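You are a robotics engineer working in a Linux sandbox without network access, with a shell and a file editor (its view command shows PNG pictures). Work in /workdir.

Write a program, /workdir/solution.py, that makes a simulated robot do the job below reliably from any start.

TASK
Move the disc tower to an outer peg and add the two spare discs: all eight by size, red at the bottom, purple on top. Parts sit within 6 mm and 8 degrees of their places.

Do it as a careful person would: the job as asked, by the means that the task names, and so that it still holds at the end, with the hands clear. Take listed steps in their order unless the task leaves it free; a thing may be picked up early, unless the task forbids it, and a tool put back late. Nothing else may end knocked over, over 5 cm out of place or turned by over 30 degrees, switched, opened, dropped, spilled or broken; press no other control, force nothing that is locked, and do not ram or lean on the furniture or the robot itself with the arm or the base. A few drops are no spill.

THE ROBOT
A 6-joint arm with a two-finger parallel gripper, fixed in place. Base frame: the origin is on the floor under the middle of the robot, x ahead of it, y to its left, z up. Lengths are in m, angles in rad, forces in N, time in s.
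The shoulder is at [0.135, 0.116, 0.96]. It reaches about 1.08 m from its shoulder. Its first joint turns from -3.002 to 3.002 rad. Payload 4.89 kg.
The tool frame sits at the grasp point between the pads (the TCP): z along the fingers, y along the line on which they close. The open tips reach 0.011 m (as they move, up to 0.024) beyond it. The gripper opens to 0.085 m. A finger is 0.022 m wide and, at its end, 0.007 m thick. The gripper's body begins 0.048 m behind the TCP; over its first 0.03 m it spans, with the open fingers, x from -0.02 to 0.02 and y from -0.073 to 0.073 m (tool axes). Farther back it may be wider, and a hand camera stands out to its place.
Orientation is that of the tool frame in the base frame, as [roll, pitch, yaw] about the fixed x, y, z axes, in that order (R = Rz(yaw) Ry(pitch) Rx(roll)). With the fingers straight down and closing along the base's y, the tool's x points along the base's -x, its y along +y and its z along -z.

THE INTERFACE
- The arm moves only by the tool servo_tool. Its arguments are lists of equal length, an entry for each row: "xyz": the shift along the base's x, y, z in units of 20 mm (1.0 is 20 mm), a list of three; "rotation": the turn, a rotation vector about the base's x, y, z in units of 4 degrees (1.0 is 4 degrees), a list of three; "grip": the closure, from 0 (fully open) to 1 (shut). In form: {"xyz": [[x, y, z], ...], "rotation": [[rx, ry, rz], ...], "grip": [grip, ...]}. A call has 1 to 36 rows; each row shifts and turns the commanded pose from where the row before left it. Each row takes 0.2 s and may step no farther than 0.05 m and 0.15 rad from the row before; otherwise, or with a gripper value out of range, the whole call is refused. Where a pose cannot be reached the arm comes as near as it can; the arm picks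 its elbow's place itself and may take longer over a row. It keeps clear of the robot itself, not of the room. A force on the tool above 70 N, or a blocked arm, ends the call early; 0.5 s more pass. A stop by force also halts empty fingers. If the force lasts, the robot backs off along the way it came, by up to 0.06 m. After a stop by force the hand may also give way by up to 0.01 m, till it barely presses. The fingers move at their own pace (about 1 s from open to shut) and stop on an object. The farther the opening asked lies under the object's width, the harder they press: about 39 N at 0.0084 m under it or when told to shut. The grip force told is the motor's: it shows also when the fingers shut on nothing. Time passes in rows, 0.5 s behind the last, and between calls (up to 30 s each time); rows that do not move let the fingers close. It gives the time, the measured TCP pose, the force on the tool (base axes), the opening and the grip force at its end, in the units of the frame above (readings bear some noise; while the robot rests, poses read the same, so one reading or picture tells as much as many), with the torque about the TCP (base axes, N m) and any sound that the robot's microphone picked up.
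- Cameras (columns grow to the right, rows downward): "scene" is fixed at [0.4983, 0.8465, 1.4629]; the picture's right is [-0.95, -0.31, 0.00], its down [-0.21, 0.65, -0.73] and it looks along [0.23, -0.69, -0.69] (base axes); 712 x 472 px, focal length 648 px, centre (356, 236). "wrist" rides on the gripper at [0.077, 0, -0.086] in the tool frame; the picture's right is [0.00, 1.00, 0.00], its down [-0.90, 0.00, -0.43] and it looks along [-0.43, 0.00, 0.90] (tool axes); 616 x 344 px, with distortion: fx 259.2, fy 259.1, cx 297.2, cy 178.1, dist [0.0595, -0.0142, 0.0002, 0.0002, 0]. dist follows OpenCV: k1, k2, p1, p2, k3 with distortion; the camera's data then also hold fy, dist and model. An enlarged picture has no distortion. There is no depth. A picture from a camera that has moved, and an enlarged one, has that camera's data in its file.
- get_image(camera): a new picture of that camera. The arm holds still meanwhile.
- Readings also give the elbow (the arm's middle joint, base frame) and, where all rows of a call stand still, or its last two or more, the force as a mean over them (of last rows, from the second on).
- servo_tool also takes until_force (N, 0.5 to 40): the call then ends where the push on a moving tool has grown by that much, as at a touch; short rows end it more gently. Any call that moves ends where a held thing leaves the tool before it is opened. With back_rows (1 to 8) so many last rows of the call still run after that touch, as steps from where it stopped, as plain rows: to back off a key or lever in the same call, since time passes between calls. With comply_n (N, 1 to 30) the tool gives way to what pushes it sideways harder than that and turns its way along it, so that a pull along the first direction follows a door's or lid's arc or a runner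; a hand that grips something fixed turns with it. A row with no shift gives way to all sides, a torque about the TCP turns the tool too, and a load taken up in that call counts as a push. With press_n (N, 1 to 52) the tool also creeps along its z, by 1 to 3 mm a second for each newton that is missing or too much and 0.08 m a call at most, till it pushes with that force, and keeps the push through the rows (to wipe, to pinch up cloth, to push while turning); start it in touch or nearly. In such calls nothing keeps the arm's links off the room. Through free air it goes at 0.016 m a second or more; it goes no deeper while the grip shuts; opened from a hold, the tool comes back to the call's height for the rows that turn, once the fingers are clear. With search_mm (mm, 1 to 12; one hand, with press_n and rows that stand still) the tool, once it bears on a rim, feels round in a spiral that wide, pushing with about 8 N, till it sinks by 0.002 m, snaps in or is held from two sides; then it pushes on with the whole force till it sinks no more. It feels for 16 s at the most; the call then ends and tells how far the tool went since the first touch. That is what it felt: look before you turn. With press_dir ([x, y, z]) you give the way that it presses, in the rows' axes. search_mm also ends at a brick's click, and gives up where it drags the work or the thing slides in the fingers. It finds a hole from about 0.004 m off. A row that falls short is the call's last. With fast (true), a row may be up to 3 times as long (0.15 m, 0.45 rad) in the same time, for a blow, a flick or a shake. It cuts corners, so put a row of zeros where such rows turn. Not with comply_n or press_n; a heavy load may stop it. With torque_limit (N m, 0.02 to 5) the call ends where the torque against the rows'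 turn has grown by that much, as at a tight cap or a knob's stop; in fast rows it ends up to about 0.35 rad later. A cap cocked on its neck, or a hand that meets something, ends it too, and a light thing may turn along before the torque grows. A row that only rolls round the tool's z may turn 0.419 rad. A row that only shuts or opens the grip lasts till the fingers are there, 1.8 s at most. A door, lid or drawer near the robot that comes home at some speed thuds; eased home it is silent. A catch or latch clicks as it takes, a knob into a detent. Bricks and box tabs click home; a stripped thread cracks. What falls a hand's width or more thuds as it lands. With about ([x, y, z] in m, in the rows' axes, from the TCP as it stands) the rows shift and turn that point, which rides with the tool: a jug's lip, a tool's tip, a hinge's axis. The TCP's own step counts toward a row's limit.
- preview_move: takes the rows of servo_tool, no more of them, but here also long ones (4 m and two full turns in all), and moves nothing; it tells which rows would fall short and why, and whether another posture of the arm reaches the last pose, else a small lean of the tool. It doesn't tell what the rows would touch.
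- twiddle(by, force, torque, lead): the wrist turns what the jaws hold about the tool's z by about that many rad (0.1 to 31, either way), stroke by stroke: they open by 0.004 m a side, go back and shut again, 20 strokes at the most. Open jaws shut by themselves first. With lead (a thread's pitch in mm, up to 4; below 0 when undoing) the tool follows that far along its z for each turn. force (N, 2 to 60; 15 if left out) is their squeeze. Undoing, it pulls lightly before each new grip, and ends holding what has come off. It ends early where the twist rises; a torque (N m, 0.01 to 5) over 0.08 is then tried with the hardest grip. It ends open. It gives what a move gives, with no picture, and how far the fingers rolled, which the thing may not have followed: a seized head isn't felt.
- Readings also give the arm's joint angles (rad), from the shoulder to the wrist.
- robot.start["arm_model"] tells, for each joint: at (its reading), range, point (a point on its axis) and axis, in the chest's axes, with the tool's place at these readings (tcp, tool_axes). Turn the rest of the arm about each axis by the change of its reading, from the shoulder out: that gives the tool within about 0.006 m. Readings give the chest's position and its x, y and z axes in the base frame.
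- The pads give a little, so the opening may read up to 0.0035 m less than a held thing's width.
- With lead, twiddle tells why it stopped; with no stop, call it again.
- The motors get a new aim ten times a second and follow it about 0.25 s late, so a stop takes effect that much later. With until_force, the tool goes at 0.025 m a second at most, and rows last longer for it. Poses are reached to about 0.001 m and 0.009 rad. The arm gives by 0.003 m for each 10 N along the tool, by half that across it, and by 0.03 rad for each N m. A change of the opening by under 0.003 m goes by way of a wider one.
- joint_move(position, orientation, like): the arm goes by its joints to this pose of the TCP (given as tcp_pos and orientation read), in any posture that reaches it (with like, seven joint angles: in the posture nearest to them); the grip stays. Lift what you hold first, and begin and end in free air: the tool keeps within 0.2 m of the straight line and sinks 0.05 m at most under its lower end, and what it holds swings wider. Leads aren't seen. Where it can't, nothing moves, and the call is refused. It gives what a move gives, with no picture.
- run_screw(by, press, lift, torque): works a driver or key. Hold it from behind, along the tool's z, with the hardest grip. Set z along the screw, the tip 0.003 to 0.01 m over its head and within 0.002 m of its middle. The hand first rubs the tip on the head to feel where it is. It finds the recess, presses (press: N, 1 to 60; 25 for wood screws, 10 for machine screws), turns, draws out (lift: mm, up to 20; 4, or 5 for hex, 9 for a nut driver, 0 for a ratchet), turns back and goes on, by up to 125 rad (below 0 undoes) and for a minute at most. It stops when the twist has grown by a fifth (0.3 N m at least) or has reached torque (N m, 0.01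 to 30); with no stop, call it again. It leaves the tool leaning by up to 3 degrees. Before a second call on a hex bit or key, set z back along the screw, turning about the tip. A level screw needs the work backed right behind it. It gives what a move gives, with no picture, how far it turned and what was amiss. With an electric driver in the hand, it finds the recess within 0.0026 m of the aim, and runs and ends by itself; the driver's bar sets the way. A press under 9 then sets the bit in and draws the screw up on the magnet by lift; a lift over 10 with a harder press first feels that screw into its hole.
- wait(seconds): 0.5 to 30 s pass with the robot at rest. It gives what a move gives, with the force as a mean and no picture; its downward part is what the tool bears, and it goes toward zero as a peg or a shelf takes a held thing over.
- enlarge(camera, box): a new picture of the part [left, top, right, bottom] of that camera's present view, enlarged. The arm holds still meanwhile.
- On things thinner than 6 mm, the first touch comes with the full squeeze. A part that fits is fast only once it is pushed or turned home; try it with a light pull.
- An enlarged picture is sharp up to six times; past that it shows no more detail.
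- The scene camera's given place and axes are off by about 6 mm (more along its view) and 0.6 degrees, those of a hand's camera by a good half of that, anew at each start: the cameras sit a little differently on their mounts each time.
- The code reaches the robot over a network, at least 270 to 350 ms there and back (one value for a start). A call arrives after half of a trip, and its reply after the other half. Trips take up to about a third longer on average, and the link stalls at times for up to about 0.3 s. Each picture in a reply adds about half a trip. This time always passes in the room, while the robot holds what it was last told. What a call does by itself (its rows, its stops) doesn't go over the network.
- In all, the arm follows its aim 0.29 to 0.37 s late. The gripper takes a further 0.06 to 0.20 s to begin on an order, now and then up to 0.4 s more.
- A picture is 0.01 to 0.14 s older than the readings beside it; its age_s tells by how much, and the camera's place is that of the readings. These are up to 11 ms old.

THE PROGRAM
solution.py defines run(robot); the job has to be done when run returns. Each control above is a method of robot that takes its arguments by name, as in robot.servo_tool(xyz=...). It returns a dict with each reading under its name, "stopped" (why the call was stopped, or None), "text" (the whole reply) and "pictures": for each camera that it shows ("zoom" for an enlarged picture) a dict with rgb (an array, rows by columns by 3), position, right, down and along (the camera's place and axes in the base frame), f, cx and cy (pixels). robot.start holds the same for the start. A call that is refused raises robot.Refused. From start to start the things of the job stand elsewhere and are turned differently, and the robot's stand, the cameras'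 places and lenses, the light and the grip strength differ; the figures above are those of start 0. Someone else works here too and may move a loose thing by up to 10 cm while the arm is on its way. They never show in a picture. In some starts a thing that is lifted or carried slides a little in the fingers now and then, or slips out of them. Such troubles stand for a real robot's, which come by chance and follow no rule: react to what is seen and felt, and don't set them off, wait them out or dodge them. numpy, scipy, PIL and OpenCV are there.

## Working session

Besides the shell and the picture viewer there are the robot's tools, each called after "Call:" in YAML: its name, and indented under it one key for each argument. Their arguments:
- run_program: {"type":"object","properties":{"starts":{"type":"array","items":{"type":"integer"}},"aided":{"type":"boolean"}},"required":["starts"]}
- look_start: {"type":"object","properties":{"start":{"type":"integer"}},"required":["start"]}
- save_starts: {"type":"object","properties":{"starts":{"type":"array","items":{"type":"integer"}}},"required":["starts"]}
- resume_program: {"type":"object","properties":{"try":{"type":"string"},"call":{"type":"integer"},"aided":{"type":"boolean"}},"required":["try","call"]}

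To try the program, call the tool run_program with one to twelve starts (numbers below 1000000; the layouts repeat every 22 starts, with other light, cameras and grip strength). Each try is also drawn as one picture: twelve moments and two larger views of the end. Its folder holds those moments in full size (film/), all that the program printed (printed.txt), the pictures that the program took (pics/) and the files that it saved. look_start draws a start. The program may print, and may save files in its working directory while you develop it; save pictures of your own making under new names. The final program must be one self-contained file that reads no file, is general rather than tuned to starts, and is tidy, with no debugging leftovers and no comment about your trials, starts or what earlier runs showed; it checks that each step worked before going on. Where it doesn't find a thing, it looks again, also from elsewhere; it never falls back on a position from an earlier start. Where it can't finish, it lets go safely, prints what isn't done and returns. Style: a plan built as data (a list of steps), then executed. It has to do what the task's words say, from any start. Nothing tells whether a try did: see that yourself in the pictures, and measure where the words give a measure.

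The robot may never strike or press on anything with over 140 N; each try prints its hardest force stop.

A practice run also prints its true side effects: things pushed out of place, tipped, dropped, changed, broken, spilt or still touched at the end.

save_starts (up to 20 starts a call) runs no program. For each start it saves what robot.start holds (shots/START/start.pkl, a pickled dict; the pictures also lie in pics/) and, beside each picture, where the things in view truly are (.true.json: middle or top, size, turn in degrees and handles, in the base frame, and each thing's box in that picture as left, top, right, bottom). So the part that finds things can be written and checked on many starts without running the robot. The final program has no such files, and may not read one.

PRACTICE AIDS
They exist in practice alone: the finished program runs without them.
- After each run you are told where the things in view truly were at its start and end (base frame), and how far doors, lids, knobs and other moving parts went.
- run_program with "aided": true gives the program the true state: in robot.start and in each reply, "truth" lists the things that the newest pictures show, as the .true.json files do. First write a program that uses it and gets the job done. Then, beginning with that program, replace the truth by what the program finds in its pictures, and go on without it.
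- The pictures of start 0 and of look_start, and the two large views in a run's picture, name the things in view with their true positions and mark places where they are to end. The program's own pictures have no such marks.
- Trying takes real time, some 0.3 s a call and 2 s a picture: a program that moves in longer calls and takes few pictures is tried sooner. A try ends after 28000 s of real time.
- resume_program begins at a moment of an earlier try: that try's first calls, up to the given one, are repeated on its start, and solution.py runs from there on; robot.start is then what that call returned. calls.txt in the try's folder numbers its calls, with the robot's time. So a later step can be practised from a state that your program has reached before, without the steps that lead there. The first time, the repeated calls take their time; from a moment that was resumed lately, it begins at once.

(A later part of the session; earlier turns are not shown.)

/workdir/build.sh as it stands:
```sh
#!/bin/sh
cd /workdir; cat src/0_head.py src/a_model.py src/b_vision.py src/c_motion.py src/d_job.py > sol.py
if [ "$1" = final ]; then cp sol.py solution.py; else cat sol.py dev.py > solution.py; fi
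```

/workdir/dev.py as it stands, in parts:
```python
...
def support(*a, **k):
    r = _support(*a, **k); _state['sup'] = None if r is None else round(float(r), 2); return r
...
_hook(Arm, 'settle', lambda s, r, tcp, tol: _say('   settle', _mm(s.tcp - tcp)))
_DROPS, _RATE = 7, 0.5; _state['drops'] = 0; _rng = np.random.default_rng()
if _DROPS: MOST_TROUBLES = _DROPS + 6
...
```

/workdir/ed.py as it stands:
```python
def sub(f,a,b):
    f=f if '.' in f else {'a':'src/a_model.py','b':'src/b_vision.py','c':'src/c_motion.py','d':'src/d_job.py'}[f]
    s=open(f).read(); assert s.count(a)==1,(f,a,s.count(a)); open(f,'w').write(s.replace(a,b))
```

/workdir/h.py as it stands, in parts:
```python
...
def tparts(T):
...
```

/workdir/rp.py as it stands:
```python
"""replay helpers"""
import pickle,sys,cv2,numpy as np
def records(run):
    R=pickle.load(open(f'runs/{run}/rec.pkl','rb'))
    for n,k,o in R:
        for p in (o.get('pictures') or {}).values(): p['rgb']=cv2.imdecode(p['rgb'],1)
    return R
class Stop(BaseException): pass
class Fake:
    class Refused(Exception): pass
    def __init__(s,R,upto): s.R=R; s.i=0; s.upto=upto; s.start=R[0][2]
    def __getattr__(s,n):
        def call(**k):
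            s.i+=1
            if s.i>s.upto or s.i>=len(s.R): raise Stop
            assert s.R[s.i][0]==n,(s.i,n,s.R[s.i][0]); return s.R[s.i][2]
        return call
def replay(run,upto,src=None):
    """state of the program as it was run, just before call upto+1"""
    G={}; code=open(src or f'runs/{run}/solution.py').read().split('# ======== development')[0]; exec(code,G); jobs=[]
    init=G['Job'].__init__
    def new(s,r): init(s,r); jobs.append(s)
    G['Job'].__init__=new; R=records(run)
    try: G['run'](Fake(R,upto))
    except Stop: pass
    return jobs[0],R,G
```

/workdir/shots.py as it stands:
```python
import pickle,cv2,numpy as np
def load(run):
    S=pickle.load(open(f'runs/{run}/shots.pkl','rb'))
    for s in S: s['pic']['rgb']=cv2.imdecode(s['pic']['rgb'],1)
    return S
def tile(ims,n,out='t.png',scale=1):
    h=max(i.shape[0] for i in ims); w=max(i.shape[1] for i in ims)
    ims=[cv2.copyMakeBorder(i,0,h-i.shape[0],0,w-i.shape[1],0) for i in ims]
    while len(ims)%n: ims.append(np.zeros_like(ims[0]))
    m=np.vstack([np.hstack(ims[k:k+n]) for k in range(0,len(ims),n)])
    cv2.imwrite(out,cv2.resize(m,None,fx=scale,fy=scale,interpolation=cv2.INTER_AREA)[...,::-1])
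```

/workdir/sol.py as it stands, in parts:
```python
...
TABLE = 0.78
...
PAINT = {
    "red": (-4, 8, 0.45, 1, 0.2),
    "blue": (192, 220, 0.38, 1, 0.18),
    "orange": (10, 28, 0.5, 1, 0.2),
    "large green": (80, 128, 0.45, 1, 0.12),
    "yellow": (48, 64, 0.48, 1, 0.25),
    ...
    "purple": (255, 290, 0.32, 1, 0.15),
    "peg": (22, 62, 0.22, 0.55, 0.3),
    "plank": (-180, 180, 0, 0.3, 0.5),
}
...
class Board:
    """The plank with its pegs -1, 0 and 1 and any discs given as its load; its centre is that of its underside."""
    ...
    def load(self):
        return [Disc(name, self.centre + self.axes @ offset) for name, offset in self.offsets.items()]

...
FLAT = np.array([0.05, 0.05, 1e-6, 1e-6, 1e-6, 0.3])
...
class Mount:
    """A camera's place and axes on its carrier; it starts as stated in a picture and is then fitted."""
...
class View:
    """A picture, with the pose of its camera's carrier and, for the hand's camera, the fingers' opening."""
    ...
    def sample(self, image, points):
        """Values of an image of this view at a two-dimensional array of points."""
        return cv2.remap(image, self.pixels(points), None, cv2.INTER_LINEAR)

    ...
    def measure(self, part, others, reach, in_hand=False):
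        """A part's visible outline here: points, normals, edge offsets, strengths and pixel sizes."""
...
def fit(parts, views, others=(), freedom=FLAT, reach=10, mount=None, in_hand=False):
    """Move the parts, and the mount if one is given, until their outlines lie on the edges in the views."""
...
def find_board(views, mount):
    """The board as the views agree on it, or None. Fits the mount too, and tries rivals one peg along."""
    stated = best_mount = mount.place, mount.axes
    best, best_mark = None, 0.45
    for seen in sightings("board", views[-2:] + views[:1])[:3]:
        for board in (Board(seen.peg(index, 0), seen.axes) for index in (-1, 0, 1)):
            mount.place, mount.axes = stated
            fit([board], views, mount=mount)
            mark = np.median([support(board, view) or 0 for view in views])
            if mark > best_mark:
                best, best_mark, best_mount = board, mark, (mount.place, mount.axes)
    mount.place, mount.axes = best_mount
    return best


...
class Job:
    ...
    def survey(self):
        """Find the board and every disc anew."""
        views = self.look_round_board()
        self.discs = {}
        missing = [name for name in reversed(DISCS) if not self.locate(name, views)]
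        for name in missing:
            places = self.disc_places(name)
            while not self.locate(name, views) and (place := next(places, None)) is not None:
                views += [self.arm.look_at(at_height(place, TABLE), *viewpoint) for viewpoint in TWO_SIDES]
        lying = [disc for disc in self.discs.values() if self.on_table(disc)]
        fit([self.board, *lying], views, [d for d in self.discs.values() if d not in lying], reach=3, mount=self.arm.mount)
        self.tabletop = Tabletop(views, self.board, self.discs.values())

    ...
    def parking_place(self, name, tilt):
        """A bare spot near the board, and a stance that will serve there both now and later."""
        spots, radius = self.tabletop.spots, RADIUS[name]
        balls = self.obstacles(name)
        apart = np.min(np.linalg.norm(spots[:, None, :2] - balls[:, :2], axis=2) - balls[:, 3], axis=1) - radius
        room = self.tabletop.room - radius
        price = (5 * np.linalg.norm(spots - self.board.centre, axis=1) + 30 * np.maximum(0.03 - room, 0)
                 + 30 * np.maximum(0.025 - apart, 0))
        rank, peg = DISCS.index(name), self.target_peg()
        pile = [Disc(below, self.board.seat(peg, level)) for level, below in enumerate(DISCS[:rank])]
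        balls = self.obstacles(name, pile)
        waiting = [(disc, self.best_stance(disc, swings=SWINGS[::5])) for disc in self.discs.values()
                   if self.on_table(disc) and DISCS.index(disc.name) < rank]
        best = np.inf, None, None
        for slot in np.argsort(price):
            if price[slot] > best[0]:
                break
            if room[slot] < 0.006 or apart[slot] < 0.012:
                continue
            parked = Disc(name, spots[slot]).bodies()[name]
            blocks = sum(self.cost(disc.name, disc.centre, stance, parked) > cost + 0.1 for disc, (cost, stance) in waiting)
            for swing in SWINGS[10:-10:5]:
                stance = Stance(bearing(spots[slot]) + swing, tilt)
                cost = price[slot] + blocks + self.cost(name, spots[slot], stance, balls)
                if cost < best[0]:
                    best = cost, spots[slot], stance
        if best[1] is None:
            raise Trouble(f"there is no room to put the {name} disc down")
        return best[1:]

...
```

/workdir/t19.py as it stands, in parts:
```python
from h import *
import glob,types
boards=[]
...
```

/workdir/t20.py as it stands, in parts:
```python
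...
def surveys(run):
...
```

```bash
cd /workdir && cat > t24.py <<'E'
# colour statistics just inside / outside a disc's true outline, over recorded wrist views
from h import *
import rp,sys,glob,os
name=sys.argv[1]
for run in sys.argv[2:]:
    run=os.path.basename(run)
    R=rp.records(run); s=R[0][2]; F0=Rotation.from_euler('xyz',s['orientation']).as_matrix()
    mount=Mount(s['pictures']['wrist'],np.array(s['tcp_pos']),F0); I=[];O=[]
    for j,(n,k,o) in enumerate(R):
        if n!='get_image' or k['camera']!='wrist' or 'truth' not in o or 'tcp_pos' not in R[j-1][2]: continue
        T={t['name']:t for t in o['truth']}; P=tparts(T)
        if name not in P or T[name+' disc']['tilt']>5: continue
        v=View(o['pictures']['wrist'],mount,np.array(R[j-1][2]['tcp_pos']),Rotation.from_euler('xyz',R[j-1][2]['orientation']).as_matrix(),R[j-1][2]['width'])
        d=P.pop(name); oth=list(P.values())
        fit([d],[v],oth,FLAT,reach=6)
        Pp,N,o_,s_,px=v.measure(d,oth,2)
        if len(Pp)<20: continue
        for t,L in ((-2,I),(3,O)): L.append(cv2.cvtColor(v.sample(v.rgb,(Pp+N*px[:,None]*t)[None]),cv2.COLOR_RGB2HSV)[0])
    if not I: continue
    I=np.vstack(I);O=np.vstack(O); np.set_printoptions(precision=2,suppress=True)
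    print(run,len(I),'h',np.percentile(I[:,0],[3,50,97]).round(),'s',np.percentile(I[:,1],[3,50,97]),'v',np.percentile(I[:,2],[3,15,50,97]),'| out',np.median(O,axis=0),flush=True)
E
python t24.py "small green" runs/012_start{0,1,2,4,6,7,8,9,10,11,12,13} runs/014_start14 runs/015* runs/016* runs/017*
```

```text
012_start0 4253 h [77. 84. 86.] s [0.42 0.48 0.51] v [0.37 0.5  0.62 0.77] | out [81.53  0.15  0.2 ]
012_start1 4179 h [73. 78. 80.] s [0.41 0.49 0.52] v [0.55 0.65 0.77 0.92] | out [56.96  0.18  0.26]
012_start2 4952 h [67. 81. 83.] s [0.37 0.45 0.49] v [0.61 0.74 0.86 0.98] | out [68.48  0.15  0.3 ]
012_start4 4200 h [79. 86. 87.] s [0.39 0.45 0.51] v [0.39 0.56 0.65 0.81] | out [81.18  0.11  0.21]
012_start6 4085 h [81. 87. 88.] s [0.39 0.46 0.49] v [0.55 0.65 0.74 0.92] | out [94.73  0.1   0.24]
012_start7 5262 h [82. 89. 91.] s [0.4  0.45 0.51] v [0.42 0.52 0.6  0.72] | out [106.64   0.12   0.2 ]
012_start8 5996 h [77. 82. 85.] s [0.41 0.47 0.51] v [0.47 0.57 0.65 0.8 ] | out [69.77  0.15  0.21]
012_start9 4677 h [75. 84. 86.] s [0.38 0.44 0.49] v [0.52 0.64 0.75 0.9 ] | out [78.69  0.13  0.26]
012_start10 4149 h [77. 86. 87.] s [0.35 0.43 0.47] v [0.67 0.8  0.91 0.99] | out [94.5   0.09  0.31]
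012_start11 3581 h [53. 78. 79.] s [0.17 0.46 0.51] v [0.27 0.68 0.8  0.93] | out [54.77  0.16  0.32]
012_start12 4210 h [70. 78. 79.] s [0.41 0.48 0.52] v [0.37 0.48 0.55 0.7 ] | out [47.18  0.16  0.22]
012_start13 4441 h [77. 85. 87.] s [0.39 0.44 0.48] v [0.44 0.53 0.64 0.8 ] | out [80.54  0.08  0.21]
014_start14 1473 h [70. 86. 89.] s [0.36 0.44 0.49] v [0.27 0.37 0.63 0.92] | out [96.47  0.11  0.3 ]
015_start26 1866 h [ 69.  85. 180.] s [0.03 0.4  0.5 ] v [0.28 0.39 0.71 0.97] | out [85.77  0.08  0.37]
015_start28 1216 h [69. 82. 85.] s [0.42 0.48 0.53] v [0.26 0.41 0.55 0.83] | out [72.42  0.15  0.29]
015_start29 2182 h [ 60.  87. 190.] s [0.06 0.43 0.56] v [0.2  0.28 0.52 0.79] | out [99.17  0.08  0.24]
015_start30 2334 h [82. 91. 97.] s [0.32 0.44 0.5 ] v [0.34 0.44 0.68 0.98] | out [128.73   0.1    0.31]
015_start31 2047 h [ 74.  88. 106.] s [0.16 0.47 0.51] v [0.21 0.38 0.56 0.76] | out [106.23   0.15   0.27]
015_start32 1127 h [52. 81. 92.] s [0.08 0.43 0.5 ] v [0.34 0.46 0.62 0.91] | out [74.25  0.13  0.38]
015_start33 1513 h [74. 87. 91.] s [0.38 0.46 0.51] v [0.22 0.32 0.55 0.78] | out [105.29   0.1    0.26]
015_start34 5024 h [70. 80. 82.] s [0.39 0.47 0.52] v [0.34 0.53 0.62 0.75] | out [64.2   0.17  0.25]
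016_start37 1444 h [68. 78. 80.] s [0.29 0.52 0.56] v [0.27 0.56 0.74 0.92] | out [60.89  0.23  0.26]
016_start38 3944 h [82. 91. 94.] s [0.33 0.44 0.49] v [0.26 0.42 0.6  0.78] | out [132.59   0.1    0.21]
016_start39 2612 h [72. 82. 84.] s [0.38 0.47 0.51] v [0.35 0.51 0.66 0.89] | out [67.53  0.13  0.24]
016_start40 2257 h [55. 83. 85.] s [0.14 0.45 0.51] v [0.26 0.38 0.63 0.79] | out [70.02  0.12  0.26]
017_start37 3688 h [72. 79. 80.] s [0.41 0.51 0.55] v [0.44 0.61 0.74 0.92] | out [61.34  0.22  0.25]
017_start41 4069 h [75. 89. 95.] s [0.23 0.41 0.47] v [0.42 0.61 0.84 1.  ] | out [130.43   0.08   0.31]
017_start42 3566 h [57. 80. 85.] s [0.13 0.45 0.51] v [0.27 0.44 0.67 0.85] | out [61.43  0.12  0.27]
017_start43 5856 h [73. 82. 84.] s [0.37 0.47 0.52] v [0.32 0.52 0.67 0.83] | out [69.88  0.13  0.23]
```

```bash
cd /workdir && grep -n '"small green": (' src/a_model.py && (python t20.py 017_start37 016_start38 012_start0 012_start12 012_start10 012_start7 017_start41 015_start34 > o_before.txt; python - <<'E'
from ed import sub
sub('a','"small green": (60, 102, 0.28, 0.62, 0.22)','"small green": (68, 102, 0.35, 0.62, 0.32)')
E
./build.sh; python t20.py 017_start37 016_start38 012_start0 012_start12 012_start10 012_start7 017_start41 015_start34 > o_after.txt; cat o_before.txt; echo; cat o_after.txt)
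```

```text
26:    "small green": (60, 102, 0.28, 0.62, 0.22),
Still running in the background as job /tmp/bash_jobs.1000/abe0453dea59 (pid 4392).
```

```bash
cd /workdir && cat o_before.txt; echo; cat o_after.txt; cat /tmp/bash_jobs.1000/abe0453dea59/stderr
```

```text
017_start37 11 n5 b0.65/0.5 t13 .98 .96 .82 .95 .96 .98 .91 1.00 t20
017_start37 39 n9 b0.67/0.5 t11 1.00 small green:NONE .88 .94 .94 .98 .91 1.00 t19
017_start37 75 n13 b0.67/0.6 t11 .99 small green:NONE 1.00 .99 .93 .98 .91 1.00 t18
016_start38 16 n7 b0.81/0.4 t13 1.00 1.00 .95 .97 .96 .98 .91 red:NONE t21
016_start38 41 n7 b0.81/0.6 t12 1.00 .97 .98 .96 .96 .98 .92 red:NONE t18
016_start38 65 n7 b0.84/0.6 t11 1.00 .98 1.00 1.00 .97 .98 .91 red:NONE t17
012_start0 11 n5 b0.70/0.5 t11 .97 .99 .83 .95 .91 .98 .84 .99 t19
012_start0 83 n5 b0.76/0.4 t12 .98 .87 1.00 1.00 1.00 1.00 .86 .98 t18
012_start0 96 n5 b0.78/0.4 t12 .97 .80 1.00 1.00 1.00 1.00 .86 .98 t18
012_start12 11 n5 b0.65/0.3 t13 .97 1.00 .91 .96 .92 .98 .90 1.00 t20
012_start12 83 n5 b0.77/0.3 t13 .95 .97 1.00 1.00 1.00 1.00 .92 1.00 t20
012_start12 96 n5 b0.72/0.3 t14 .97 .98 1.00 1.00 1.00 1.00 .92 1.00 t22
012_start10 11 n5 b0.81/0.3 t15 .99 1.00 .96 .97 .97 .97 .93 1.00 t25
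012_start10 82 n5 b0.92/0.5 t15 .97 1.00 .99 1.00 1.00 1.00 .92 1.00 t22
012_start10 95 n5 b0.93/0.2 t13 1.00 1.00 1.00 1.00 1.00 1.00 .93 1.00 t18
012_start7 11 n5 b0.77/0.1 t14 .98 .98 .84 .93 .90 .95 .85 1.00 t25
012_start7 82 n5 b0.91/0.3 t14 .98 .94 1.00 1.00 1.00 1.00 .87 1.00 t22
012_start7 95 n5 b0.91/0.3 t15 1.00 .94 1.00 1.00 1.00 .99 .88 1.00 t22
017_start41 11 n5 b0.84/0.3 t13 1.00 1.00 .94 .97 .97 .96 .95 1.00 t23
017_start41 59 n5 b0.91/0.3 t15 1.00 1.00 1.00 1.00 .99 .95 .95 1.00 t24
017_start41 78 n5 b0.93/0.6 t15 1.00 1.00 1.00 1.00 1.00 .99 .94 1.00 t24
015_start34 11 n5 b0.59/0.8 t15 .94 .97 .83 .93 .85 .98 .85 1.00 t25
015_start34 210 n5 b0.63/0.8 t15 .98 .83 1.00 1.00 .98 .97 .85 .93 t25
015_start34 221 n5 b0.66/1.1 t14 1.00 .81 1.00 1.00 .98 .96 .84 .92 t23

017_start37 11 n5 b0.65/0.5 t12 .98 1.00 .82 .95 .96 .98 .91 1.00 t19
017_start37 39 n9 b0.67/0.5 t11 1.00 .98 .88 .94 .94 .98 .91 1.00 t19
017_start37 75 n13 b0.67/0.6 t14 .99 .95 1.00 .99 .93 .98 .91 1.00 t20
016_start38 16 n7 b0.81/0.4 t12 1.00 1.00 .95 .97 .96 .98 .91 red:NONE t19
016_start38 41 n7 b0.81/0.6 t13 1.00 .97 .98 .96 .96 .98 .92 red:NONE t19
016_start38 65 n7 b0.84/0.6 t13 1.00 .98 1.00 1.00 .97 .98 .91 red:NONE t19
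012_start0 11 n5 b0.70/0.5 t15 .97 1.00 .83 .95 .91 .98 .84 .99 t24
012_start0 83 n5 b0.76/0.4 t11 .98 1.00 1.00 1.00 1.00 1.00 .86 .98 t16
012_start0 96 n5 b0.78/0.4 t11 .97 .97 1.00 1.00 1.00 1.00 .86 .98 t17
012_start12 11 n5 b0.65/0.3 t11 .97 1.00 .91 .96 .92 .98 .90 1.00 t18
012_start12 83 n5 b0.77/0.3 t11 .95 1.00 1.00 1.00 1.00 1.00 .92 1.00 t17
012_start12 96 n5 b0.72/0.3 t11 .97 1.00 1.00 1.00 1.00 1.00 .92 1.00 t17
012_start10 11 n5 b0.81/0.3 t11 .99 1.00 .96 .97 .97 .97 .93 1.00 t19
012_start10 82 n5 b0.92/0.5 t11 .97 1.00 .99 1.00 1.00 1.00 .92 1.00 t16
012_start10 95 n5 b0.93/0.2 t12 1.00 1.00 1.00 1.00 1.00 1.00 .93 1.00 t18
012_start7 11 n5 b0.77/0.1 t13 .98 1.00 .84 .93 .90 .95 .85 1.00 t23
012_start7 82 n5 b0.91/0.3 t13 .98 1.00 1.00 1.00 1.00 1.00 .87 1.00 t20
012_start7 95 n5 b0.91/0.3 t12 1.00 1.00 1.00 1.00 1.00 .99 .88 1.00 t18
017_start41 11 n5 b0.84/0.3 t11 1.00 .98 .93 .97 .97 .96 .95 1.00 t19
017_start41 59 n5 b0.91/0.3 t12 1.00 1.00 1.00 1.00 .99 .95 .95 1.00 t18
017_start41 78 n5 b0.93/0.6 t12 1.00 .98 1.00 1.00 1.00 .99 .94 1.00 t18
015_start34 11 n5 b0.59/0.8 t12 .94 .99 .82 .93 .85 .98 .85 1.00 t19
015_start34 210 n5 b0.63/0.8 t12 .98 1.00 1.00 1.00 .98 .97 .85 .93 t19
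015_start34 221 n5 b0.66/1.1 t11 1.00 .97 1.00 1.00 .98 .96 .84 .92 t18
```

```bash
cd /workdir && cat > t25.py <<'E'
# colour statistics and support of the board's pieces in the first survey of runs; caches views
from t20 import *
import os
np.set_printoptions(precision=2,suppress=True,linewidth=200)
for run in sys.argv[1:]:
    run=os.path.basename(run)
    try: i,V,T,mount=next(surveys(run))
    except Exception as e: continue
    V=V[:5]
    if 'wooden peg board' not in T or len(V)<5: continue
    P=tparts(T); b=P.pop('board'); fit([b],V,mount=mount); fit([b],V,list(P.values()),mount=mount,reach=3)
    pickle.dump((V,b,P),open(f'/tmp/sv_{run}.pkl','wb'))
    S={}
    for v in V:
        Pp,N,o,s,px=v.measure(b,list(P.values()),2); peg=Pp[:,2]>TABLE+.0135
        for t in (-2,3):
            c=cv2.cvtColor(v.sample(v.rgb,(Pp+N*px[:,None]*t)[None]),cv2.COLOR_RGB2HSV)[0]
            S.setdefault(('peg',t),[]).append(c[peg]); S.setdefault(('plank',t),[]).append(c[~peg])
        S.setdefault(('peg','s'),[]).append(np.c_[s,np.abs(o)<1][peg]); S.setdefault(('plank','s'),[]).append(np.c_[s,np.abs(o)<1][~peg])
    out=run
    for n in ('peg','plank'):
        I=np.vstack(S[n,-2]); out+=f" | {n} h{np.percentile(I[:,0],[5,95]).round()} s{np.percentile(I[:,1],[5,50,95])} v{np.percentile(I[:,2],[5,50])} sup{np.vstack(S[n,'s']).mean(0)}"
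    print(out,flush=True)
E
timeout 550 python t25.py runs/012_start{0,1,2,4,7,10,11,12} runs/014_start14 runs/015_start{26,28,29,30,31,32,33,34} runs/016* runs/017_start4*
```

```text
012_start0 | peg h[31. 35.] s[0.37 0.41 0.48] v[0.43 0.63] sup[0.79 0.98] | plank h[32. 38.] s[0.15 0.18 0.21] v[0.59 0.76] sup[0.94 1.  ]
012_start1 | peg h[29. 34.] s[0.4  0.45 0.52] v[0.5  0.81] sup[0.74 0.97] | plank h[30. 52.] s[0.14 0.22 0.26] v[0.73 0.94] sup[0.95 0.99]
012_start2 | peg h[29. 37.] s[0.31 0.4  0.45] v[0.59 0.89] sup[0.74 0.97] | plank h[28. 54.] s[0.06 0.13 0.23] v[0.81 0.98] sup[0.92 0.99]
012_start4 | peg h[31. 34.] s[0.35 0.4  0.47] v[0.47 0.77] sup[0.93 0.97] | plank h[32. 36.] s[0.13 0.16 0.19] v[0.71 0.9 ] sup[0.92 0.99]
012_start7 | peg h[32. 37.] s[0.33 0.37 0.42] v[0.45 0.61] sup[0.94 0.96] | plank h[35. 42.] s[0.12 0.13 0.17] v[0.58 0.73] sup[0.91 0.98]
012_start10 | peg h[31. 47.] s[0.24 0.36 0.49] v[0.58 0.86] sup[0.98 0.97] | plank h[32. 60.] s[0.   0.07 0.15] v[0.83 0.97] sup[0.98 1.  ]
012_start11 | peg h[30. 35.] s[0.38 0.45 0.51] v[0.6  0.85] sup[0.73 0.99] | plank h[30. 57.] s[0.08 0.19 0.26] v[0.77 0.98] sup[0.93 0.98]
012_start12 | peg h[29. 31.] s[0.39 0.44 0.56] v[0.4  0.66] sup[0.7  0.96] | plank h[27. 31.] s[0.2  0.23 0.25] v[0.6  0.75] sup[0.96 1.  ]
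014_start14 | peg h[29. 34.] s[0.33 0.39 0.42] v[0.49 0.73] sup[0.98 0.98] | plank h[28. 56.] s[0.05 0.13 0.19] v[0.59 0.95] sup[0.96 0.99]
015_start26 | peg h[30. 42.] s[0.28 0.36 0.44] v[0.63 0.94] sup[0.98 0.98] | plank h[29. 59.] s[0.01 0.07 0.16] v[0.91 0.99] sup[0.92 0.99]
015_start28 | peg h[30. 33.] s[0.38 0.43 0.49] v[0.5  0.73] sup[0.85 0.98] | plank h[30. 42.] s[0.14 0.19 0.22] v[0.72 0.89] sup[0.97 1.  ]
015_start29 | peg h[30. 35.] s[0.33 0.39 0.43] v[0.46 0.65] sup[0.97 0.97] | plank h[28. 35.] s[0.12 0.14 0.17] v[0.67 0.87] sup[0.93 0.99]
015_start30 | peg h[34. 41.] s[0.27 0.33 0.4 ] v[0.53 0.82] sup[1.   0.99] | plank h[ 40. 108.] s[0.01 0.05 0.1 ] v[0.75 0.93] sup[0.93 1.  ]
015_start31 | peg h[30. 35.] s[0.31 0.38 0.46] v[0.36 0.63] sup[0.98 0.97] | plank h[27. 36.] s[0.1  0.12 0.16] v[0.43 0.77] sup[0.98 0.92]
015_start32 | peg h[31. 38.] s[0.3  0.38 0.49] v[0.54 0.83] sup[0.91 0.98] | plank h[31. 56.] s[0.07 0.14 0.18] v[0.82 0.92] sup[0.96 1.  ]
015_start33 | peg h[30. 35.] s[0.33 0.38 0.44] v[0.46 0.62] sup[1.   0.99] | plank h[30. 37.] s[0.1  0.13 0.16] v[0.57 0.82] sup[0.96 0.99]
015_start34 | peg h[29. 32.] s[0.38 0.42 0.51] v[0.44 0.7 ] sup[0.63 0.94] | plank h[28. 32.] s[0.19 0.21 0.24] v[0.58 0.78] sup[0.96 1.  ]
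016_start37 | peg h[31. 34.] s[0.42 0.47 0.53] v[0.52 0.83] sup[0.7  0.96] | plank h[33. 42.] s[0.21 0.25 0.28] v[0.72 0.95] sup[0.92 1.  ]
016_start38 | peg h[32. 37.] s[0.31 0.37 0.42] v[0.37 0.62] sup[0.99 0.98] | plank h[35. 44.] s[0.08 0.1  0.27] v[0.4  0.75] sup[0.94 0.95]
016_start39 | peg h[29. 33.] s[0.37 0.42 0.51] v[0.45 0.72] sup[0.81 0.97] | plank h[29. 38.] s[0.15 0.19 0.22] v[0.67 0.87] sup[0.96 0.99]
016_start40 | peg h[30. 36.] s[0.36 0.42 0.48] v[0.48 0.68] sup[0.85 0.96] | plank h[31. 45.] s[0.12 0.18 0.22] v[0.57 0.82] sup[0.96 0.99]
017_start41 | peg h[32. 42.] s[0.26 0.33 0.4 ] v[0.54 0.9 ] sup[1.   0.98] | plank h[34. 63.] s[0.   0.04 0.11] v[0.77 0.99] sup[0.95 1.  ]
017_start42 | peg h[28. 34.] s[0.37 0.43 0.48] v[0.46 0.67] sup[0.85 0.97] | plank h[28. 37.] s[0.13 0.18 0.33] v[0.44 0.91] sup[0.95 0.91]
017_start43 | peg h[30. 33.] s[0.38 0.42 0.48] v[0.47 0.72] sup[0.82 0.96] | plank h[30. 34.] s[0.16 0.19 0.22] v[0.68 0.85] sup[0.96 1.  ]
```

```bash
cd /workdir && cat > t26.py <<'E'
from h import *
import glob
D={f[8:-4]:pickle.load(open(f,'rb')) for f in sorted(glob.glob('/tmp/sv_*.pkl'))}
import __main__
for peg,plank in [((22,62,.22,.55,.3),(-180,180,0,.3,.5)),((22,52,.25,.58,.42),(-180,180,0,.3,.5)),((22,50,.27,.58,.48),(-180,180,0,.3,.5)),((22,50,.27,.58,.48),(-180,180,0,.33,.5))]:
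    PAINT['peg']=peg; PAINT['plank']=plank; A=[];B=[];C=[]
    for n,(V,b,P) in D.items():
        A.append(np.median([support(b,v) or 0 for v in V])); C.append(np.median([support(b,v,list(P.values())) or 0 for v in V]))
        B.append(max(np.median([support(Board(b.peg(i,0),b.axes),v) or 0 for v in V]) for i in (-1,1)))
    print(peg,plank); print(' true ',' '.join(f'{100*a:.0f}' for a in A)); print(' known',' '.join(f'{100*a:.0f}' for a in C)); print(' rival',' '.join(f'{100*a:.0f}' for a in B))
E
sed -i 's/^import glob$/import glob,h,sys; sys.modules["t20"]=h/' t26.py; timeout 550 python t26.py
```

```text
(22, 62, 0.22, 0.55, 0.3) (-180, 180, 0, 0.3, 0.5)
 true  70 65 81 65 65 67 78 77 80 81 75 83 83 79 78 83 58 63 80 72 73 84 72 73
 known 82 82 97 77 78 76 91 88 97 95 86 95 96 96 91 99 76 77 94 84 86 96 80 84
 rival 42 39 46 41 37 43 46 46 47 46 44 48 48 48 44 49 34 39 47 41 43 48 42 42
(22, 52, 0.25, 0.58, 0.42) (-180, 180, 0, 0.3, 0.5)
 true  75 74 81 78 66 78 80 79 81 82 79 84 82 78 83 83 67 67 79 78 78 83 79 78
 known 88 87 98 92 76 93 94 91 98 96 93 96 96 95 97 100 82 78 96 92 90 97 91 91
 rival 44 41 47 46 38 49 47 46 47 47 46 48 47 49 46 48 37 41 47 45 44 47 45 44
(22, 50, 0.27, 0.58, 0.48) (-180, 180, 0, 0.3, 0.5)
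 true  77 76 81 80 68 80 82 79 81 83 80 84 82 75 83 83 69 67 79 81 80 83 80 80
 known 90 91 98 94 76 95 95 91 98 96 97 96 96 94 97 100 84 79 95 94 92 97 92 93
 rival 46 43 46 46 38 50 47 47 47 47 46 48 47 49 46 49 38 42 47 47 44 47 46 46
(22, 50, 0.27, 0.58, 0.48) (-180, 180, 0, 0.33, 0.5)
 true  77 76 81 80 68 80 82 79 81 83 80 84 82 75 83 83 69 68 79 81 80 84 80 80
 known 90 91 98 94 76 95 95 91 98 96 97 96 96 94 97 100 84 79 95 94 92 97 92 93
 rival 46 43 46 46 39 50 47 47 47 47 47 49 47 49 46 49 38 42 47 47 44 47 46 46
```

```bash
cd /workdir && python - <<'E'
from ed import sub
sub('a','"peg": (22, 62, 0.22, 0.55, 0.3)','"peg": (22, 52, 0.26, 0.58, 0.45)')
sub('a','"plank": (-180, 180, 0, 0.3, 0.5)','"plank": (-180, 180, 0, 0.32, 0.5)')
sub('b','best, best_mark = None, 0.45\n    for seen','best, best_mark = None, 0.52\n    for seen')
sub('dev.py','_DROPS, _RATE = 7, 0.5','_DROPS, _RATE = 0, 0.5')
sub('d','''        fit([self.board, *lying], views, [d for d in self.discs.values() if d not in lying], reach=3, mount=self.arm.mount)
''','''        raised = [disc for disc in self.discs.values() if disc not in lying]
        fit([self.board, *lying], views, raised, reach=3, mount=self.arm.mount)
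''')
sub('d','''            blocks = sum(self.cost(disc.name, disc.centre, stance, parked) > cost + 0.1 for disc, (cost, stance) in waiting)
''','''            blocks = sum(self.cost(disc.name, disc.centre, stance, parked) > cost + 0.1
                         for disc, (cost, stance) in waiting)
''')
E
./build.sh; awk 'length>120{print FILENAME": "FNR}' sol.py; python -m pyflakes sol.py 2>&1 | head; cat dl.py; cat runs/015_start34/printed.txt; grep -n "TROUBLE" -B14 -A3 runs/015_start34/log.txt | head -90
```

```text
python3.13: No module named pyflakes
# digest of drops and troubles in runs
import sys,re,pickle,numpy as np
for run in sys.argv[1:]:
    print('==',run); name=None
    for l in open(f'{run}/log.txt'):
        l=l.rstrip()
        if 'TESTDROP' in l: name=l.split('TESTDROP ')[1].split(' row')[0]; m=re.search(r'row (\d+) of (\d+) from (\[.*?\]) by (\[.*?\])',l); p=np.array(eval(m[3]))+np.array(eval(m[4]))*int(m[1])/int(m[2]); print(l[:6],'DROP',name,p.round().astype(int))
        elif 'TROUBLE' in l:
            if not('slipped' in l and name): print(l[:6],'  T',l.split('TROUBLE ')[1][:110])
        elif 'SURVEY' in l and name: seen=False; wait=True
        elif name and l[6:].startswith('       '+name+' ['): print(l[:6],'    at',l[13:].replace('truetilt','tt')[:100]); name=None
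        elif 'find' in l and l.endswith('None'): print(l[:6],'  lost',l[15:-5],end=';')
        elif 'PICKED' in l and ('tilt 45' not in l or abs(int(l.split('swing ')[1].split()[0]))>105): print(l[:70])
Trouble: the yellow disc has slipped out of the fingers.
Trouble: the hand can't get at the yellow disc.
Trouble: the hand can't get at the yellow disc.
Trouble: the hand can't get at the yellow disc.
Trouble: the hand can't get at the yellow disc.
Trouble: the hand can't get at the yellow disc.
Trouble: the hand can't get at the yellow disc.
Trouble: the hand can't get at the yellow disc.
Trouble: the hand can't get at the yellow disc.
Trouble: the hand can't get at the yellow disc.
Trouble: the hand can't get at the yellow disc.
Trouble: the hand can't get at the yellow disc.
Trouble: the hand can't get at the yellow disc.
Trouble: the hand can't get at the yellow disc.
Not done. Not stacked: yellow, pink, small green, purple. Not found: none.
217- 465.1    move True [0.1, -1.8, -0.7] F [0.8, -0.1, 0.0] w 0.0552 0.1 
218- 465.1 disc yellow 0.1 sup 0.92  err [0.2, -0.5, -0.3] truetilt 0 # 186
219- 465.1 share yellow 1.0
220- 466.7    settle [0.7, -0.8, -0.5]
221- 472.0    move True [-0.6, -0.3, -2.9] F [0.5, -0.6, -0.2] w 0.044 39.0 
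222- 472.0 PICKED yellow tilt 45 swing 72 w 0.4
223- 477.2    move True [-0.1, -0.6, -0.9] F [0.1, 0.3, -0.2] w 0.044 39.3 
224- 477.2 held yellow True off [1.7, -0.5, -0.7] lean 0.1 sup 0.89  err [0.0, 0.0, -0.1] truetilt 0 # 192
225- 477.2 board 0.8 sup 0.75  err [-0.9, -0.2] truetilt 0 # 192
226- 479.6    move True [-0.1, -1.1, -0.7] F [-1.3, -0.7, 0.4] w 0.0424 36.4 
227- 482.8    settle [-0.0, 0.4, 0.3]
228- 486.1    move True [-0.1, -1.4, -0.5] F [0.4, -1.0, 0.1] w 0.0312 0.0 
229- 489.1    move True [0.4, -2.2, -0.5] F [-0.2, -0.3, 1.1] w 0.0312 0.1 
230- 491.7    move False [-0.9, -1.0, 6.6] F [0.0, 0.4, 1.2] w 0.0312 0.3 stopped in row 9: the force on the tool changed by as much as was asked; the commanded pose now lies on the row's line, as far along as the tool got
231: 491.7 TROUBLE set_down the yellow disc has slipped out of the fingers # 199 sup 0.75
232- 494.2    move True [-0.5, 0.1, 1.2] F [0.8, 0.4, 0.1] w 0.0312 0.0 
233- 497.6    move True [1.5, 0.0, -0.3] F [0.4, -0.2, 0.4] w 0.0312 0.0 
234- 501.0    move True [-2.3, 1.3, -1.1] F [0.2, 0.3, 0.4] w 0.0312 0.0 
--
241- 511.5    find yellow ([1.0, 1.0, 0.54, 0.54, 0.99], 'share', [0.38, 0.59, 0.11, 0.27, 0.19])
242- 511.5    find large green ([1.0, 1.0, 1.0, 0.97, 1.0], 'share', [0.22, 0.86, 1.0, 0.95, 1.0])
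243- 511.5    find orange ([0.08, 0.75, 0.99, 1.0, 0.91], 'share', [0.38, 0.98, 1.0, 1.0, 1.0])
244- 511.5    find blue ([0.0, 0.0, 0.89, 0.9, 0.57], 'share', [0.0, 0.0, 1.0, 1.0, 0.71])
245- 511.5    find red ([0.02, 0.12, 0.87, 0.97, 0.84], 'share', [0.23, 0.79, 1.0, 1.0, 1.0])
246- 511.5 SURVEY # 210 board [712.7, 375.2] 156.9  err [-0.3, -0.8] truetilt 0 mount [82.8, -3.0, -85.2] spots 3599 tall 168
247- 511.5       purple [744.3, 193.9, 787.7] 0.0 None  err [0.3, -1.1, -0.3] truetilt 0
248- 511.5       small green [730.7, 276.4, 787.7] 0.0 None  err [-0.3, -0.6, -0.3] truetilt 0
249- 511.5       pink [793.4, 252.0, 787.7] 0.0 None  err [0.4, -1.0, -0.3] truetilt 0
250- 511.5       yellow [734.7, 418.7, 795.5] 39.8 None  err [0.7, 0.7, -0.5] truetilt 38
251- 511.5       large green [649.5, 400.6, 845.7] 0.0 (1, 3)  err [0.5, -0.4, -0.3] truetilt 0
252- 511.5       orange [649.3, 402.2, 830.4] 0.0 (1, 2)  err [0.3, 0.2, -0.6] truetilt 0
253- 511.5       blue [649.8, 402.2, 815.0] 0.0 (1, 1)  err [-0.2, 0.2, 0.0] truetilt 0
254- 511.5       red [650.3, 402.7, 799.7] 0.0 (1, 0)  err [0.3, -0.3, -0.3] truetilt 0
255: 527.9 TROUBLE pick the hand can't get at the yellow disc # 211 sup None
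256- 531.0    move True [1.0, 0.3, -1.9] F [-0.4, 0.2, -0.5] w 0.0553 0.1 
257- 534.4    move True [0.5, 0.8, 0.4] F [-0.4, -0.7, -0.1] w 0.0553 0.0 
258- 537.6    move True [0.1, 0.3, -0.8] F [-0.5, 0.5, 0.1] w 0.0553 0.1 
--
264- 545.1    find yellow ([1.0, 1.0, 0.5, 0.53, 1.0], 'share', [0.41, 0.55, 0.0, 0.27, 0.16])
265- 545.1    find large green ([1.0, 1.0, 1.0, 0.97, 0.98], 'share', [0.2, 0.35, 1.0, 0.93, 0.98])
266- 545.1    find orange ([0.13, 0.69, 1.0, 0.87, 0.88], 'share', [0.64, 0.93, 1.0, 1.0, 1.0])
267- 545.1    find blue ([0.0, 0.0, 0.89, 0.91, 0.59], 'share', [0.0, 0.0, 1.0, 1.0, 0.72])
268- 545.1    find red ([0.0, 0.22, 0.86, 0.94, 0.8], 'share', [0.3, 0.7, 1.0, 1.0, 1.0])
269- 545.1 SURVEY # 221 board [712.0, 375.6] 157.0  err [-1.0, -0.4] truetilt 0 mount [82.4, -2.3, -85.1] spots 3518 tall 177
270- 545.1       purple [744.0, 194.2, 787.7] 0.0 None  err [0.0, -0.8, -0.3] truetilt 0
271- 545.1       small green [730.2, 276.8, 787.7] 0.0 None  err [-0.8, -0.2, -0.3] truetilt 0
272- 545.1       pink [792.9, 252.5, 787.7] 0.0 None  err [-0.1, -0.5, -0.3] truetilt 0
273- 545.1       yellow [734.4, 419.1, 795.0] 39.1 None  err [0.4, 1.1, -1.0] truetilt 38
274- 545.1       large green [649.1, 401.0, 845.7] 0.0 (1, 3)  err [0.1, -0.0, -0.3] truetilt 0
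275- 545.1       orange [649.0, 402.5, 830.4] 0.0 (1, 2)  err [0.0, 0.5, -0.6] truetilt 0
276- 545.1       blue [649.3, 402.7, 815.0] 0.0 (1, 1)  err [-0.7, 0.7, 0.0] truetilt 0
277- 545.1       red [649.8, 403.3, 799.7] 0.0 (1, 0)  err [-0.2, 0.3, -0.3] truetilt 0
278: 561.4 TROUBLE pick the hand can't get at the yellow disc # 222 sup None
279- 564.5    move True [-2.9, 1.1, 0.6] F [0.7, -0.1, -0.3] w 0.0553 0.1 
280- 568.0    move True [-1.2, 0.7, -1.0] F [0.0, -0.3, 0.3] w 0.0553 0.0 
281- 571.2    move True [0.1, -2.3, 1.0] F [0.4, -0.2, -0.4] w 0.0553 0.0 
--
287- 578.7    find yellow ([1.0, 1.0, 0.43, 0.46, 1.0], 'share', [0.35, 0.63, 0.0, 0.3, 0.18])
288- 578.7    find large green ([0.98, 0.95, 1.0, 1.0, 1.0], 'share', [0.15, 0.86, 1.0, 0.98, 1.0])
289- 578.7    find orange ([0.19, 0.75, 0.98, 1.0, 0.88], 'share', [0.35, 0.87, 1.0, 1.0, 1.0])
290- 578.7    find blue ([0.0, 0.0, 0.91, 0.89, 0.57], 'share', [0.0, 0.0, 1.0, 1.0, 0.71])
291- 578.7    find red ([0.0, 0.26, 0.9, 0.97, 0.83], 'share', [0.17, 0.71, 1.0, 1.0, 1.0])
292- 578.7 SURVEY # 232 board [712.7, 375.3] 156.8  err [-0.3, -0.7] truetilt 0 mount [82.7, -2.3, -85.1] spots 3528 tall 171
293- 578.7       purple [744.1, 193.7, 787.7] 0.0 None  err [0.1, -1.3, -0.3] truetilt 0
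294- 578.7       small green [730.7, 276.4, 787.7] 0.0 None  err [-0.3, -0.6, -0.3] truetilt 0
295- 578.7       pink [793.3, 251.9, 787.7] 0.0 None  err [0.3, -1.1, -0.3] truetilt 0
296- 578.7       yellow [734.7, 418.5, 795.6] 39.4 None  err [0.7, 0.5, -0.4] truetilt 38
297- 578.7       large green [649.5, 400.9, 845.7] 0.0 (1, 3)  err [0.5, -0.1, -0.3] truetilt 0
298- 578.7       orange [649.3, 402.4, 830.4] 0.0 (1, 2)  err [0.3, 0.4, -0.6] truetilt 0
299- 578.7       blue [650.0, 402.5, 815.0] 0.0 (1, 1)  err [0.0, 0.5, 0.0] truetilt 0
300- 578.7       red [650.4, 403.0, 799.7] 0.0 (1, 0)  err [0.4, 0.0, -0.3] truetilt 0
301: 594.5 TROUBLE pick the hand can't get at the yellow disc # 233 sup None
302- 597.6    move True [2.1, -0.9, -0.3] F [0.2, 0.6, 0.7] w 0.0553 0.0 
303- 601.1    move True [-1.1, 1.3, -1.4] F [0.1, -0.3, 0.2] w 0.0553 0.1 
304- 604.3    move True [0.9, -0.4, -1.7] F [-0.4, -0.5, -0.5] w 0.0553 0.0 
--
310- 611.8    find yellow ([1.0, 1.0, 0.46, 0.52, 0.97], 'share', [0.35, 0.55, 0.1, 0.29, 0.16])
311- 611.8    find large green ([1.0, 1.0, 1.0, 0.93, 1.0], 'share', [0.15, 0.85, 1.0, 0.94, 1.0])
312- 611.8    find orange ([0.08, 0.75, 1.0, 1.0, 0.89], 'share', [0.48, 0.93, 1.0, 1.0, 1.0])
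313- 611.8    find blue ([0.0, 0.0, 0.89, 0.91, 0.6], 'share', [0.0, 0.0, 1.0, 1.0, 0.77])
314- 611.8    find red ([0.01, 0.17, 0.83, 0.94, 0.79], 'share', [0.35, 0.73, 1.0, 1.0, 1.0])
315- 611.8 SURVEY # 243 board [712.1, 375.4] 157.0  err [-0.9, -0.6] truetilt 0 mount [82.8, -2.8, -85.2] spots 3541 tall 180
316- 611.8       purple [744.1, 194.2, 787.7] 0.0 None  err [0.1, -0.8, -0.3] truetilt 0
317- 611.8       small green [730.4, 276.6, 787.7] 0.0 None  err [-0.6, -0.4, -0.3] truetilt 0
318- 611.8       pink [793.2, 252.4, 787.7] 0.0 None  err [0.2, -0.6, -0.3] truetilt 0
319- 611.8       yellow [734.1, 418.8, 795.4] 38.9 None  err [0.1, 0.8, -0.6] truetilt 38
320- 611.8       large green [649.0, 400.6, 845.7] 0.0 (1, 3)  err [-0.0, -0.4, -0.3] truetilt 0
321- 611.8       orange [648.8, 402.2, 830.4] 0.0 (1, 2)  err [-0.2, 0.2, -0.6] truetilt 0
322- 611.8       blue [649.4, 402.5, 815.0] 0.0 (1, 1)  err [-0.6, 0.5, 0.0] truetilt 0
323- 611.8       red [649.7, 403.1, 799.7] 0.0 (1, 0)  err [-0.3, 0.1, -0.3] truetilt 0
```

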